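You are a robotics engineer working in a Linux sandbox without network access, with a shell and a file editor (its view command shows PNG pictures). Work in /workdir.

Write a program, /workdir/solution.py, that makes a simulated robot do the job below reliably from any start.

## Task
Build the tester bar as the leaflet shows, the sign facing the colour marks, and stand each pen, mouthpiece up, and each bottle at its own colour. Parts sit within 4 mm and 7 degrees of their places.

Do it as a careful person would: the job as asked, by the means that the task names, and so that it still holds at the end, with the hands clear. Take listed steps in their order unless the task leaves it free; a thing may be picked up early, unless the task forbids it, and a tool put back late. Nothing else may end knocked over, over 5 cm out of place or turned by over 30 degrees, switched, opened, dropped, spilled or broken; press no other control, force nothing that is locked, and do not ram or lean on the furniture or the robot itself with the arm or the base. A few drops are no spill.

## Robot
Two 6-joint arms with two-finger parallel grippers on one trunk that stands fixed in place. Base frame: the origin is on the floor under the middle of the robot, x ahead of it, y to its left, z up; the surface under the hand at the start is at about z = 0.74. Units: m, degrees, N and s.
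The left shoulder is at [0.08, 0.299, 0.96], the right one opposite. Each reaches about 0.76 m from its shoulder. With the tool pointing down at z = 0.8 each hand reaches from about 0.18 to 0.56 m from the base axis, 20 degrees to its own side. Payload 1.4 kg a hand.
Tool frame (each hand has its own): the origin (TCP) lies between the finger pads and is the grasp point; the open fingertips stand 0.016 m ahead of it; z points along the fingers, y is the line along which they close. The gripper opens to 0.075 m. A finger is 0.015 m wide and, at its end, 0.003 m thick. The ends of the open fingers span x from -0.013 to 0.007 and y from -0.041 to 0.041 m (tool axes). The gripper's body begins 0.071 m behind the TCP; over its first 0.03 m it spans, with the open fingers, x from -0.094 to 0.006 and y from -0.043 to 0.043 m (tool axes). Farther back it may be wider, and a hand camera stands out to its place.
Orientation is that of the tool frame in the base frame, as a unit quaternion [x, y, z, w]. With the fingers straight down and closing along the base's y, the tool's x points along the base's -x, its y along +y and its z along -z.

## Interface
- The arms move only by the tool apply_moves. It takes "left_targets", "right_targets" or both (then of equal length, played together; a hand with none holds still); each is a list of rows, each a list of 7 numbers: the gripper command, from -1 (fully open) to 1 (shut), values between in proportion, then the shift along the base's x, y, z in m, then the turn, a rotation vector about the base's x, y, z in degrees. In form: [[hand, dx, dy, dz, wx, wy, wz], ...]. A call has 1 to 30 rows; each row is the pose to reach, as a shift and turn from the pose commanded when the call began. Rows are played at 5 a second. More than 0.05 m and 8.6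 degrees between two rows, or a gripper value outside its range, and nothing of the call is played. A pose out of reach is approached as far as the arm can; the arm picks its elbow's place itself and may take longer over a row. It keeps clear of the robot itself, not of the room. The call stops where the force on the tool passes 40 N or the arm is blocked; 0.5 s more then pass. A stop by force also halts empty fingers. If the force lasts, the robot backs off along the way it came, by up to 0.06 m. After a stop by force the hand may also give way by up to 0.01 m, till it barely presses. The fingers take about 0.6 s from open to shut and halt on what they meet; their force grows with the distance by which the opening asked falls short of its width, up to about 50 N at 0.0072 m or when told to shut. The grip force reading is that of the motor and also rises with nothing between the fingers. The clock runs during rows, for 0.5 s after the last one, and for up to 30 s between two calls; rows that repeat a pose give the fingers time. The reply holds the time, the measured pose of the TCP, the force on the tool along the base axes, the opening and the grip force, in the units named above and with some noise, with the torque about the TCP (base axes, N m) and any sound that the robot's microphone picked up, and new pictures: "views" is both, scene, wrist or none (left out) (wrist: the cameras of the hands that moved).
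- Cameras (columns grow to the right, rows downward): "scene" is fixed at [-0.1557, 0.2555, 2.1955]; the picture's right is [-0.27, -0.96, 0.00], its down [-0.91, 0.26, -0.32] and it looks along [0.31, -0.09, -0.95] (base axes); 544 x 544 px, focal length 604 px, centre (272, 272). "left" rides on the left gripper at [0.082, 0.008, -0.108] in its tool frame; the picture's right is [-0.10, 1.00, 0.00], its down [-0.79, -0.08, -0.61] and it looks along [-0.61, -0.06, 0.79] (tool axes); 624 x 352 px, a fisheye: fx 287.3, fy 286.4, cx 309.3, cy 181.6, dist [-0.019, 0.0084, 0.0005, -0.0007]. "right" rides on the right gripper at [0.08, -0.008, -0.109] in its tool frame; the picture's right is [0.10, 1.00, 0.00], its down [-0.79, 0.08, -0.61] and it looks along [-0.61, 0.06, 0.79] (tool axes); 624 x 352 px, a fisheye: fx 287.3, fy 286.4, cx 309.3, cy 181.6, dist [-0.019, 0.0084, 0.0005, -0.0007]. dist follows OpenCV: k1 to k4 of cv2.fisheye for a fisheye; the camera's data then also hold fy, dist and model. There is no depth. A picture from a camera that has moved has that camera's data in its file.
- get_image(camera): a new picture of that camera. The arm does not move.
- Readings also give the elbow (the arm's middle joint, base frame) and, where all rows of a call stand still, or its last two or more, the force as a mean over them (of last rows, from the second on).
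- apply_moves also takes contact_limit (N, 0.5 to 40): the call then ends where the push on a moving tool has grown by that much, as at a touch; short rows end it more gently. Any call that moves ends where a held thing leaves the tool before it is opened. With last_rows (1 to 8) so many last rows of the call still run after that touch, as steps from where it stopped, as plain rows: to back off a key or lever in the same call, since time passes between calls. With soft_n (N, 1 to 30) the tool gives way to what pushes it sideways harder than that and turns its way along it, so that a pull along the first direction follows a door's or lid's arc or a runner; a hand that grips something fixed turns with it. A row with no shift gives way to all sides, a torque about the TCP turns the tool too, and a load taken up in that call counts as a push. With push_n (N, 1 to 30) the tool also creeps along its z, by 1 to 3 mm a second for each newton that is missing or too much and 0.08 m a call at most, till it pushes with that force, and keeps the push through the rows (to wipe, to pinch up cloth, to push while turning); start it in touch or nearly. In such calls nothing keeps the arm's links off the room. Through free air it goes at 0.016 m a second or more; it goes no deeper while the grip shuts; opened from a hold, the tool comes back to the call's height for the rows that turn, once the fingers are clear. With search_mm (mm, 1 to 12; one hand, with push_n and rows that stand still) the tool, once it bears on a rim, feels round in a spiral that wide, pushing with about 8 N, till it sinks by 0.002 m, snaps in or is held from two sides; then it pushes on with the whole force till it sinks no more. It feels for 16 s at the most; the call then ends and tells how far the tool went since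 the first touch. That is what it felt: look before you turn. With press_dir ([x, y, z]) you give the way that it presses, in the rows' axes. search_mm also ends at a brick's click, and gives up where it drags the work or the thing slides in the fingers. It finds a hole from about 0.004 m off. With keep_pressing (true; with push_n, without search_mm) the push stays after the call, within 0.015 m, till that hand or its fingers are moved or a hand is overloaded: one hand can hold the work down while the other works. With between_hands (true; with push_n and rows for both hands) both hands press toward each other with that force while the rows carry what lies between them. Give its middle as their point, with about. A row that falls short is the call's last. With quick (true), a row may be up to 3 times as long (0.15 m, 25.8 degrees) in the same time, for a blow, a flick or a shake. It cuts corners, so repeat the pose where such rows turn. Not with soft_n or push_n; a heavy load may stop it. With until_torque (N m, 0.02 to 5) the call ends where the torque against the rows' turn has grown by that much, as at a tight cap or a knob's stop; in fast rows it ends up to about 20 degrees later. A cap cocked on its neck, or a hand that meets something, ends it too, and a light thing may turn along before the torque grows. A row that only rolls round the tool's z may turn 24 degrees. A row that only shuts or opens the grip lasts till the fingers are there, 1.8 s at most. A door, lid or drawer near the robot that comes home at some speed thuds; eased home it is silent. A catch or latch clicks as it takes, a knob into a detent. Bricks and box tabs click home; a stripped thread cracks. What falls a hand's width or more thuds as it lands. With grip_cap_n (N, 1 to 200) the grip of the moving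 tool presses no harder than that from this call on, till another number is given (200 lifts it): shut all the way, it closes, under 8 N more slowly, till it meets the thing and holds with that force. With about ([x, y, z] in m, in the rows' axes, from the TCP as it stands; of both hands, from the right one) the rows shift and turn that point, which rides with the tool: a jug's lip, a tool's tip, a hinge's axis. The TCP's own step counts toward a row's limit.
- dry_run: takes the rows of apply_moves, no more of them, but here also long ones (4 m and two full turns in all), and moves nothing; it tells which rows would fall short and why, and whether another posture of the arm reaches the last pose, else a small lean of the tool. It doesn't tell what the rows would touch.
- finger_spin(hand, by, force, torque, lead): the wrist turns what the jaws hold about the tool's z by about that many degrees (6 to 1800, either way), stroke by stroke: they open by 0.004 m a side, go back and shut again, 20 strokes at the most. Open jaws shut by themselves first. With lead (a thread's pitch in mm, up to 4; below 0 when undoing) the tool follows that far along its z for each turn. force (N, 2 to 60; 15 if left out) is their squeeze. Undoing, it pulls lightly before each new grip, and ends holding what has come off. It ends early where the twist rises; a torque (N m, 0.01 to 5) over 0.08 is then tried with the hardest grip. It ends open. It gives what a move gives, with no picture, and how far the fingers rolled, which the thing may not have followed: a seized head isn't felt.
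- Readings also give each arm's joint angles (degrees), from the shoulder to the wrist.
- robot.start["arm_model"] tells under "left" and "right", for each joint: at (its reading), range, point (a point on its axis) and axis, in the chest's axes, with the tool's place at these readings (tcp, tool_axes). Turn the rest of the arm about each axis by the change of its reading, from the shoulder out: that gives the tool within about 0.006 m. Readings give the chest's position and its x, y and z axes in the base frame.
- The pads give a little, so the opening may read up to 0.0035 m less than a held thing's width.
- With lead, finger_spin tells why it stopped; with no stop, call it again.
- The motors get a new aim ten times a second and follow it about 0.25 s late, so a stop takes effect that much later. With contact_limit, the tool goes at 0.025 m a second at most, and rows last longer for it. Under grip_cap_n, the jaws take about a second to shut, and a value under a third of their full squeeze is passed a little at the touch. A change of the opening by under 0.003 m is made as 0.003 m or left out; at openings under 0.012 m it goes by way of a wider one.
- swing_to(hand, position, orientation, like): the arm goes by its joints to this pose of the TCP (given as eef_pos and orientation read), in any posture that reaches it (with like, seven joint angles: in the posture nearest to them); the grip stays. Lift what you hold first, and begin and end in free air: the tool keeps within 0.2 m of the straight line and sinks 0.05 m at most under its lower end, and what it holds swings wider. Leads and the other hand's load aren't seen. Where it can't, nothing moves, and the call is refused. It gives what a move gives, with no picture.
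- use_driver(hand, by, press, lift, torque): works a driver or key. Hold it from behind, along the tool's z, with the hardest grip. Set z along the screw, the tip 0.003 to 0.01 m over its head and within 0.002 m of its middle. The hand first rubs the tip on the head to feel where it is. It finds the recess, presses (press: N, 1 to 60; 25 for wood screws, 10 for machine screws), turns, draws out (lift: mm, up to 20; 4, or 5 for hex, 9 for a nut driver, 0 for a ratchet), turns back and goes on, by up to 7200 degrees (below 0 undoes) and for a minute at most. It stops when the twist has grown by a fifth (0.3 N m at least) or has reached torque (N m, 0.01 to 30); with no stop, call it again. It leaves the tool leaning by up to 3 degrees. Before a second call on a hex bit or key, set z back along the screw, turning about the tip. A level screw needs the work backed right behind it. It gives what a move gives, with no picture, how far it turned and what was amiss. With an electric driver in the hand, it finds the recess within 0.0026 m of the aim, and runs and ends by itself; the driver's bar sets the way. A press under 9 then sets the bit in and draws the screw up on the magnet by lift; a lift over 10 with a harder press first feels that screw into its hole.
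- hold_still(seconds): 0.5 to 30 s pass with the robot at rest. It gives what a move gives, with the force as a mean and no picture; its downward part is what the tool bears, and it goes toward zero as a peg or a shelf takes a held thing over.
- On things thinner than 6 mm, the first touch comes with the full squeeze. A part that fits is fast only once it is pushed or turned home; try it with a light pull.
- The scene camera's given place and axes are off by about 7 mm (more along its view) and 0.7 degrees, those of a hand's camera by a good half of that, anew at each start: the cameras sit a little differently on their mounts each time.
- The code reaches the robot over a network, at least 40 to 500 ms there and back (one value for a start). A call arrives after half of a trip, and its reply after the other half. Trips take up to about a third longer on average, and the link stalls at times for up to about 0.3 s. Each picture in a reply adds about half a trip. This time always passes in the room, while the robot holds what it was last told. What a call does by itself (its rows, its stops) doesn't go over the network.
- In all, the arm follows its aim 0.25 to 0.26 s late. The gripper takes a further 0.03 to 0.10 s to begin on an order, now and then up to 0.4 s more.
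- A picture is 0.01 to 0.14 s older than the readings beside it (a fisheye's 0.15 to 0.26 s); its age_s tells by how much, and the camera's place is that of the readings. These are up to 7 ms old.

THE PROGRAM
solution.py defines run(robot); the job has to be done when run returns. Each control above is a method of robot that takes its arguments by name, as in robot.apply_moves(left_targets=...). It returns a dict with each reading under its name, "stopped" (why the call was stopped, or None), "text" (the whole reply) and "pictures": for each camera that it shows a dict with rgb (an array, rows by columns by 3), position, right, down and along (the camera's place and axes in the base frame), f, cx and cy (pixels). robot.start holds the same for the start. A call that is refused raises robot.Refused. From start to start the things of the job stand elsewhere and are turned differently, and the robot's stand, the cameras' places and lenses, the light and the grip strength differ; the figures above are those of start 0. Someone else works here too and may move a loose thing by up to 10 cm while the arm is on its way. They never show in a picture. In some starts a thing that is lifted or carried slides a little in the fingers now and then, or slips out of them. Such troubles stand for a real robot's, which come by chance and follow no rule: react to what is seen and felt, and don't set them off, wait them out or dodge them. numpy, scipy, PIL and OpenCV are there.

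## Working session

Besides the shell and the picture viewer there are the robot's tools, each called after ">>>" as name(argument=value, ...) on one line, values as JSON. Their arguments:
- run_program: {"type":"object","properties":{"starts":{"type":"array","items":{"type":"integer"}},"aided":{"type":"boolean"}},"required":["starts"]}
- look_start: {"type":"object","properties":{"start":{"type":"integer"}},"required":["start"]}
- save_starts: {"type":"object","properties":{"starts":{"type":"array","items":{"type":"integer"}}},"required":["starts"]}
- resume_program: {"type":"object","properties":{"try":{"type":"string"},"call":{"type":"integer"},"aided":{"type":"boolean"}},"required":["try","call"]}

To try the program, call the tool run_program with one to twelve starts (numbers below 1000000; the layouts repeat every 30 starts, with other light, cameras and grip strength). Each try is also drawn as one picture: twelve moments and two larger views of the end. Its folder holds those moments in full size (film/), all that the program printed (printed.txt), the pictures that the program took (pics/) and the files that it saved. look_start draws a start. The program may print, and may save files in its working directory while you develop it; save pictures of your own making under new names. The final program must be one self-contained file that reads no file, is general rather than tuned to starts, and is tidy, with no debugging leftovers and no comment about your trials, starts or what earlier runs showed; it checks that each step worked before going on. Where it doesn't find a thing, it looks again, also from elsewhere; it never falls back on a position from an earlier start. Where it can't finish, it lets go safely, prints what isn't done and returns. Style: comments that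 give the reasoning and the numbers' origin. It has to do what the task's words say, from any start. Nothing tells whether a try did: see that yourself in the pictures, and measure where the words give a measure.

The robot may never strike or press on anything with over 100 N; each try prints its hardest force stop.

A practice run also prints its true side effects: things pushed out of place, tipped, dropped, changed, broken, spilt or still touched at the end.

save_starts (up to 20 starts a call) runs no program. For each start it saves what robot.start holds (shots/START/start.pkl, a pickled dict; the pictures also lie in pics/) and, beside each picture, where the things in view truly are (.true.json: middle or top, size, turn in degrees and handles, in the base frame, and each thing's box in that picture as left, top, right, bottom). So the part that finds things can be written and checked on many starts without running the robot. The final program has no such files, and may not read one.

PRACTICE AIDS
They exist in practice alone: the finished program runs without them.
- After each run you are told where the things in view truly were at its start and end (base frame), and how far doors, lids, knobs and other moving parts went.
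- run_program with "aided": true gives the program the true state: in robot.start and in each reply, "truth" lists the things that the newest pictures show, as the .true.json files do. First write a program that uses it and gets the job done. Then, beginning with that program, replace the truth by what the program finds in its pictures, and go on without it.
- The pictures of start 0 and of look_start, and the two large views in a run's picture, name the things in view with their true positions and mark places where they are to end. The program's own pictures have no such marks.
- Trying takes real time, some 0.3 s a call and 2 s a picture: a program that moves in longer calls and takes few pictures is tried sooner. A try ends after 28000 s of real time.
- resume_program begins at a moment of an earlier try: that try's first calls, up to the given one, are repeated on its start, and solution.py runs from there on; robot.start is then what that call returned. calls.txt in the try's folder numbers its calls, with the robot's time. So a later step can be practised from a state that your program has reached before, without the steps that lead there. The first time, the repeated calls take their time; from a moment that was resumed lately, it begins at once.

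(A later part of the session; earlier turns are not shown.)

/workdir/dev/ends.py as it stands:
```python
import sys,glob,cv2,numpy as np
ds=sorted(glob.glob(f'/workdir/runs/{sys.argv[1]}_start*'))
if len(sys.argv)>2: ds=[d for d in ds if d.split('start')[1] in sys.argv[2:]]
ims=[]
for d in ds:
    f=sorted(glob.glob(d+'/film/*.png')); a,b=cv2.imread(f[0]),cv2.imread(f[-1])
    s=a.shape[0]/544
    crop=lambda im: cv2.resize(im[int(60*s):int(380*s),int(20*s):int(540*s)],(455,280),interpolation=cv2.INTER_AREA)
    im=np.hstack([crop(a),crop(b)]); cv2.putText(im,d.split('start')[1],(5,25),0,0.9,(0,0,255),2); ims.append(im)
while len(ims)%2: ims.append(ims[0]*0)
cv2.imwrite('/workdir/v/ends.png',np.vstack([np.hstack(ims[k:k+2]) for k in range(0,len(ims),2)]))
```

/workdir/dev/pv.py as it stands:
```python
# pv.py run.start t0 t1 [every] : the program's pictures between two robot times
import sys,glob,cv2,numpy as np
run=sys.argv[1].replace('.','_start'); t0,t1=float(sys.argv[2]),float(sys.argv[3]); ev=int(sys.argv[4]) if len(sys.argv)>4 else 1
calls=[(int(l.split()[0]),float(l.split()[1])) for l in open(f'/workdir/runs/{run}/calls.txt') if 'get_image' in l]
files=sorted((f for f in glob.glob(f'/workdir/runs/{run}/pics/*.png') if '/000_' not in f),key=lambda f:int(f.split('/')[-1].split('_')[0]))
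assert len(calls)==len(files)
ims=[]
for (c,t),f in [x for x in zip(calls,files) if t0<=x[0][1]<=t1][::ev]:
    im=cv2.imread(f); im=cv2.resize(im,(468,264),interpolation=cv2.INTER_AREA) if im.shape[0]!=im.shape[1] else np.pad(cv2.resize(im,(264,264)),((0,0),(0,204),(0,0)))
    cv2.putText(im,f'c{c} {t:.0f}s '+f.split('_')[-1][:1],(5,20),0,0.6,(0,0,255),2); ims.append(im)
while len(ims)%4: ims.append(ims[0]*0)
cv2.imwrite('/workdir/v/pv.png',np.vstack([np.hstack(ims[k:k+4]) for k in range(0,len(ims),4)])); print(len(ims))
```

```bash
cd /workdir && cat > dev/seatcheck.py <<'E'
"""true end positions (mm, as reported) against the seats in the base's frame"""
import numpy as np,sys
def check(s,txt):
    v=np.array(txt.split(),float); bx,by,yaw=v[:3]; p=v[3:].reshape(14,3)
    c,n=np.cos(np.radians(yaw)),np.sin(np.radians(yaw)); loc=(p[:,:2]-(bx,by))@np.array([[c,-n],[n,c]])
    seats=[(-112,21.8,791),(112,21.8,791),(0,9.8,812),(0,43.8,845)]+[x for k in range(5) for x in ((40*k-80,9.8,819),(40*k-80,-32.4,782))]
    if loc[0,0]>0: loc[[0,1]]=loc[[1,0]]
    d=np.c_[loc,p[:,2]]-seats; print(s,'worst %.1f mm'%np.linalg.norm(d,axis=1).max(),'part',np.linalg.norm(d,axis=1).argmax(),'dz',np.abs(d[:,2]).max())
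for l in sys.stdin:
    if l.strip(): check(*l.split(':'))
E
python3 dev/seatcheck.py <<'E'
80: 352 169 -34 272 250 791 457 124 791 358 177 812 376 205 845 292 222 819 268 187 782 325 199 819 301 166 782 358 177 819 334 142 782 390 155 819 367 120 782 423 132 819 400 97 782
81: 392 245 -48 333 343 791 484 177 791 400 251 812 424 274 845 346 311 819 315 283 782 373 281 819 342 254 782 400 251 819 369 224 782 427 222 819 395 193 782 454 192 819 423 164 782
82: 353 147 -28 265 219 791 462 114 791 358 157 812 375 186 845 287 193 819 267 156 782 322 175 819 303 138 782 358 156 819 338 120 782 393 138 819 373 101 782 428 118 819 408 81 782
83: 392 121 -39.5 320 209 791 493 67 791 399 129 812 421 154 845 336 179 820 311 147 782 368 154 819 342 122 782 398 129 819 372 96 782 429 103 819 402 71 782 460 78 820 433 45 782
84: 354 215 -26 263 285 791 464 185 791 358 224 812 374 254 845 286 260 819 268 222 782 322 242 819 303 204 782 358 223 819 340 187 782 393 206 819 375 168 782 429 188 819 411 151 782
85: 369 130 -28 281 202 791 478 96 791 373 139 812 390 168 845 303 177 819 283 141 782 338 157 819 319 121 782 373 139 819 354 102 782 408 121 819 388 82 782 443 101 819 424 64 782
86: 364 136 -33 283 216 791 470 93 791 369 145 812 389 173 845 303 188 819 279 153 782 335 166 819 313 131 782 369 144 819 346 109 782 402 122 819 379 87 782 436 100 819 413 65 782
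87: 381 165 -37 304 249 791 483 116 791 386 173 812 406 200 845 322 221 819 297 187 782 354 197 819 330 164 782 386 174 820 362 140 782 419 149 819 393 115 782 450 125 819 426 92 782
88: 363 75 -41 292 164 791 462 18 791 369 83 812 390 108 845 309 134 819 281 103 782 339 108 819 312 77 782 368 82 819 342 50 782 399 56 819 372 25 782 430 30 819 402 -2 782
89: 352 96 -29 264 169 791 460 60 791 356 104 812 372 134 845 287 144 820 266 106 782 321 124 820 301 87 782 356 105 820 336 68 782 391 85 819 370 48 782 426 65 819 406 29 782
90: 335 217 -36 258 301 791 438 168 791 342 225 812 361 253 845 277 273 819 252 239 782 309 249 819 284 214 782 342 226 819 317 191 782 373 201 819 348 167 782 405 177 819 381 144 782
91: 353 76 -24 260 142 791 465 52 791 357 86 812 372 117 845 284 118 819 267 79 782 320 101 819 304 64 782 357 86 819 340 47 782 393 69 819 377 30 782 430 53 819 413 14 782
E
python3 dev/ends.py 047 80 81 82 83 84 85; cp v/ends.png v/ends_a.png; python3 dev/ends.py 047 86 87 88 89 90 91; cp v/ends.png v/ends_b.png
```

```text
80 worst 1.5 mm part 7 dz 0.0
81 worst 1.6 mm part 13 dz 0.0
82 worst 1.6 mm part 9 dz 0.0
83 worst 1.6 mm part 7 dz 1.0
84 worst 1.4 mm part 12 dz 0.0
85 worst 2.1 mm part 5 dz 0.0
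86 worst 1.3 mm part 0 dz 0.0
87 worst 1.8 mm part 8 dz 1.0
88 worst 1.7 mm part 3 dz 0.0
89 worst 1.3 mm part 8 dz 1.0
90 worst 1.6 mm part 8 dz 0.0
91 worst 1.8 mm part 1 dz 0.0
```

View /workdir/v/ends_a.png

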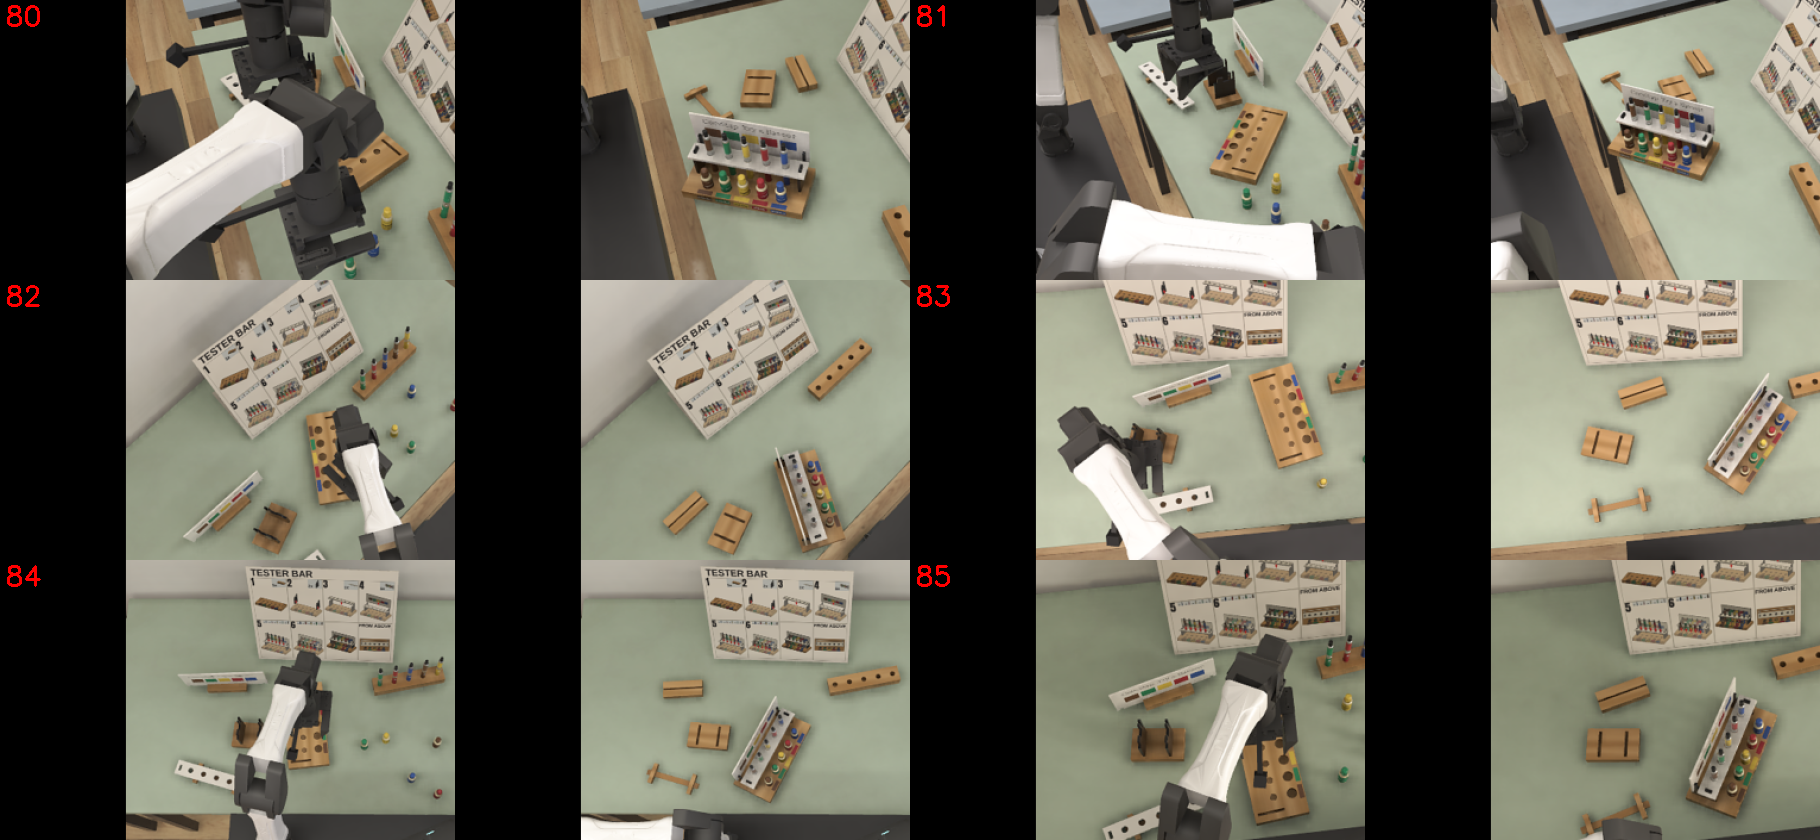

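View /workdir/v/ends_b.png

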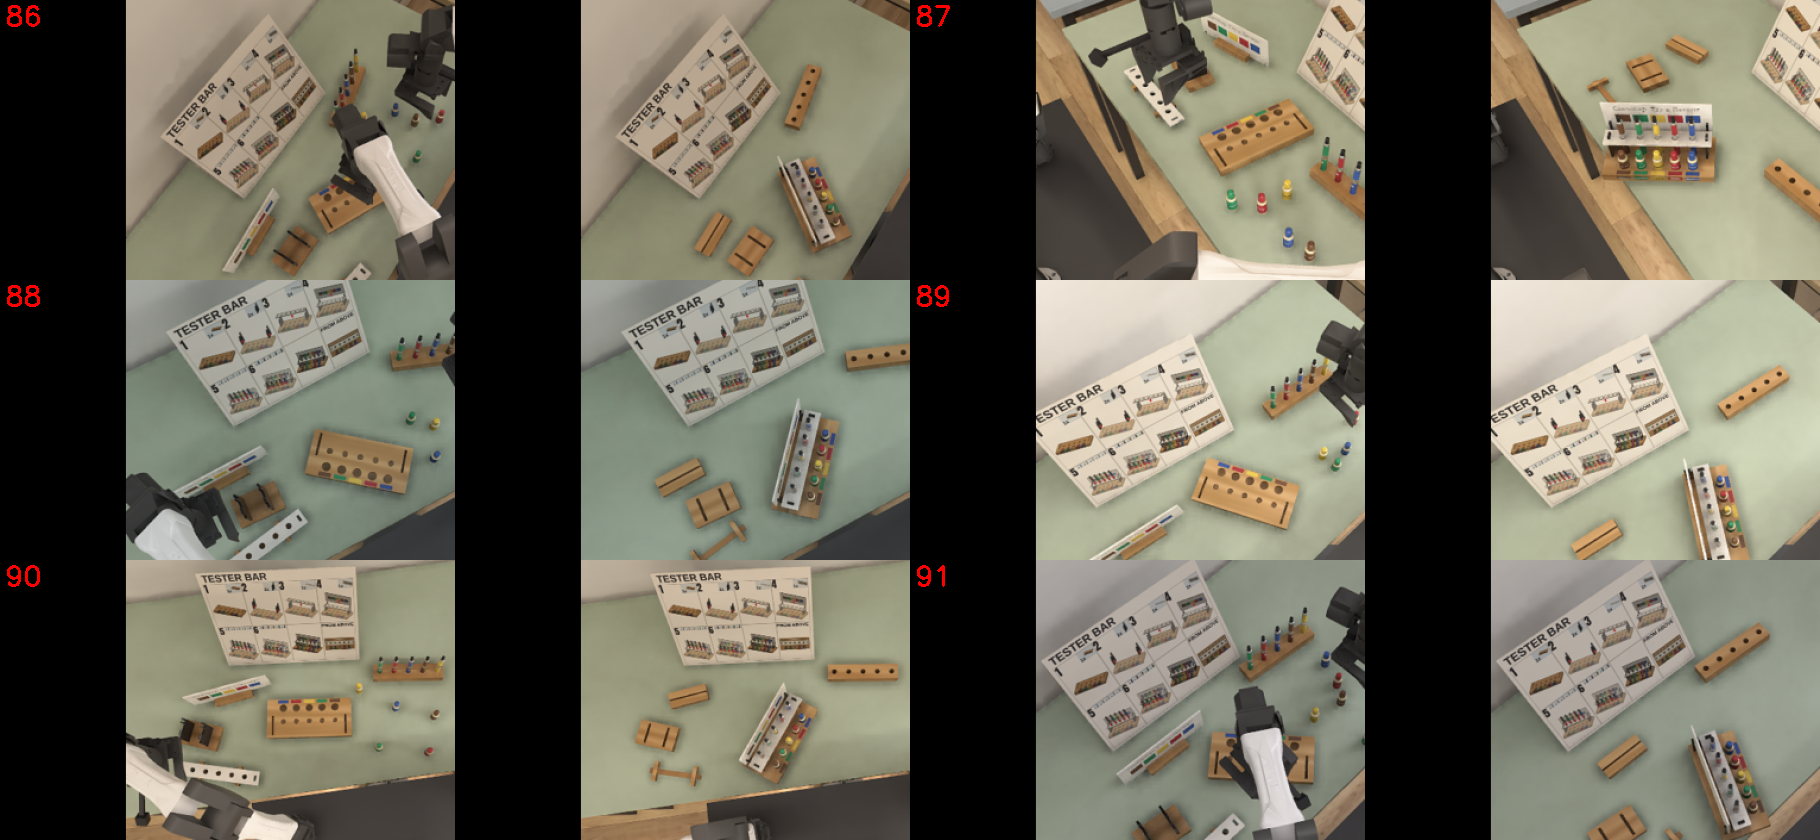

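```bash
cd /workdir && grep -n "hold_still\|swing" runs/047_start90/calls.txt
```

```text
15:15 95.3 s hold_still
70:70 231.3 s hold_still
150:150 392.8 s swing_to
151:151 394.1 s hold_still
```

```bash
cd /workdir && sed -n 56,80p runs/047_start90/calls.txt | tr '\n' ';'; echo; sed -n 138,175p runs/047_start90/calls.txt | tr '\n' ';'; python3 dev/pv.py 047.90 365 440; cp v/pv.png v/pv2.png; python3 dev/pv.py 047.90 195 265
```

```text
56 211.3 s get_image;57 211.9 s get_image;58 214.4 s apply_moves;59 216.0 s apply_moves;60 217.7 s apply_moves;61 219.2 s apply_moves;62 219.6 s get_image;63 221.9 s apply_moves;64 224.1 s apply_moves;65 225.4 s apply_moves;66 226.7 s apply_moves;67 228.1 s apply_moves;68 228.5 s get_image;69 229.0 s get_image;70 231.3 s hold_still;71 234.2 s apply_moves;72 235.6 s apply_moves;73 239.1 s apply_moves;74 239.6 s get_image;75 240.2 s get_image;76 243.3 s apply_moves;77 244.9 s apply_moves;78 246.5 s apply_moves;79 247.8 s apply_moves;80 249.3 s apply_moves;
138 358.7 s apply_moves;139 359.1 s get_image;140 366.1 s apply_moves;141 371.1 s apply_moves;142 371.4 s get_image;143 374.7 s apply_moves;144 375.1 s get_image;145 377.4 s apply_moves;146 379.4 s apply_moves;147 381.8 s apply_moves;148 389.3 s apply_moves;149 391.6 s apply_moves;150 392.8 s swing_to;151 394.1 s hold_still;152 396.4 s apply_moves;153 398.0 s apply_moves;154 402.1 s apply_moves;155 402.5 s get_image;156 409.0 s apply_moves;157 409.4 s get_image;158 412.8 s apply_moves;159 413.2 s get_image;160 416.7 s apply_moves;161 417.1 s get_image;162 420.0 s apply_moves;163 421.9 s apply_moves;164 424.4 s apply_moves;165 429.4 s apply_moves;166 434.0 s apply_moves;167 439.3 s apply_moves;168 439.6 s get_image;169 440.3 s get_image;170 444.5 s apply_moves;171 446.1 s apply_moves;172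 447.6 s apply_moves;173 448.9 s apply_moves;174 450.2 s apply_moves;175 451.7 s apply_moves;8
16
```

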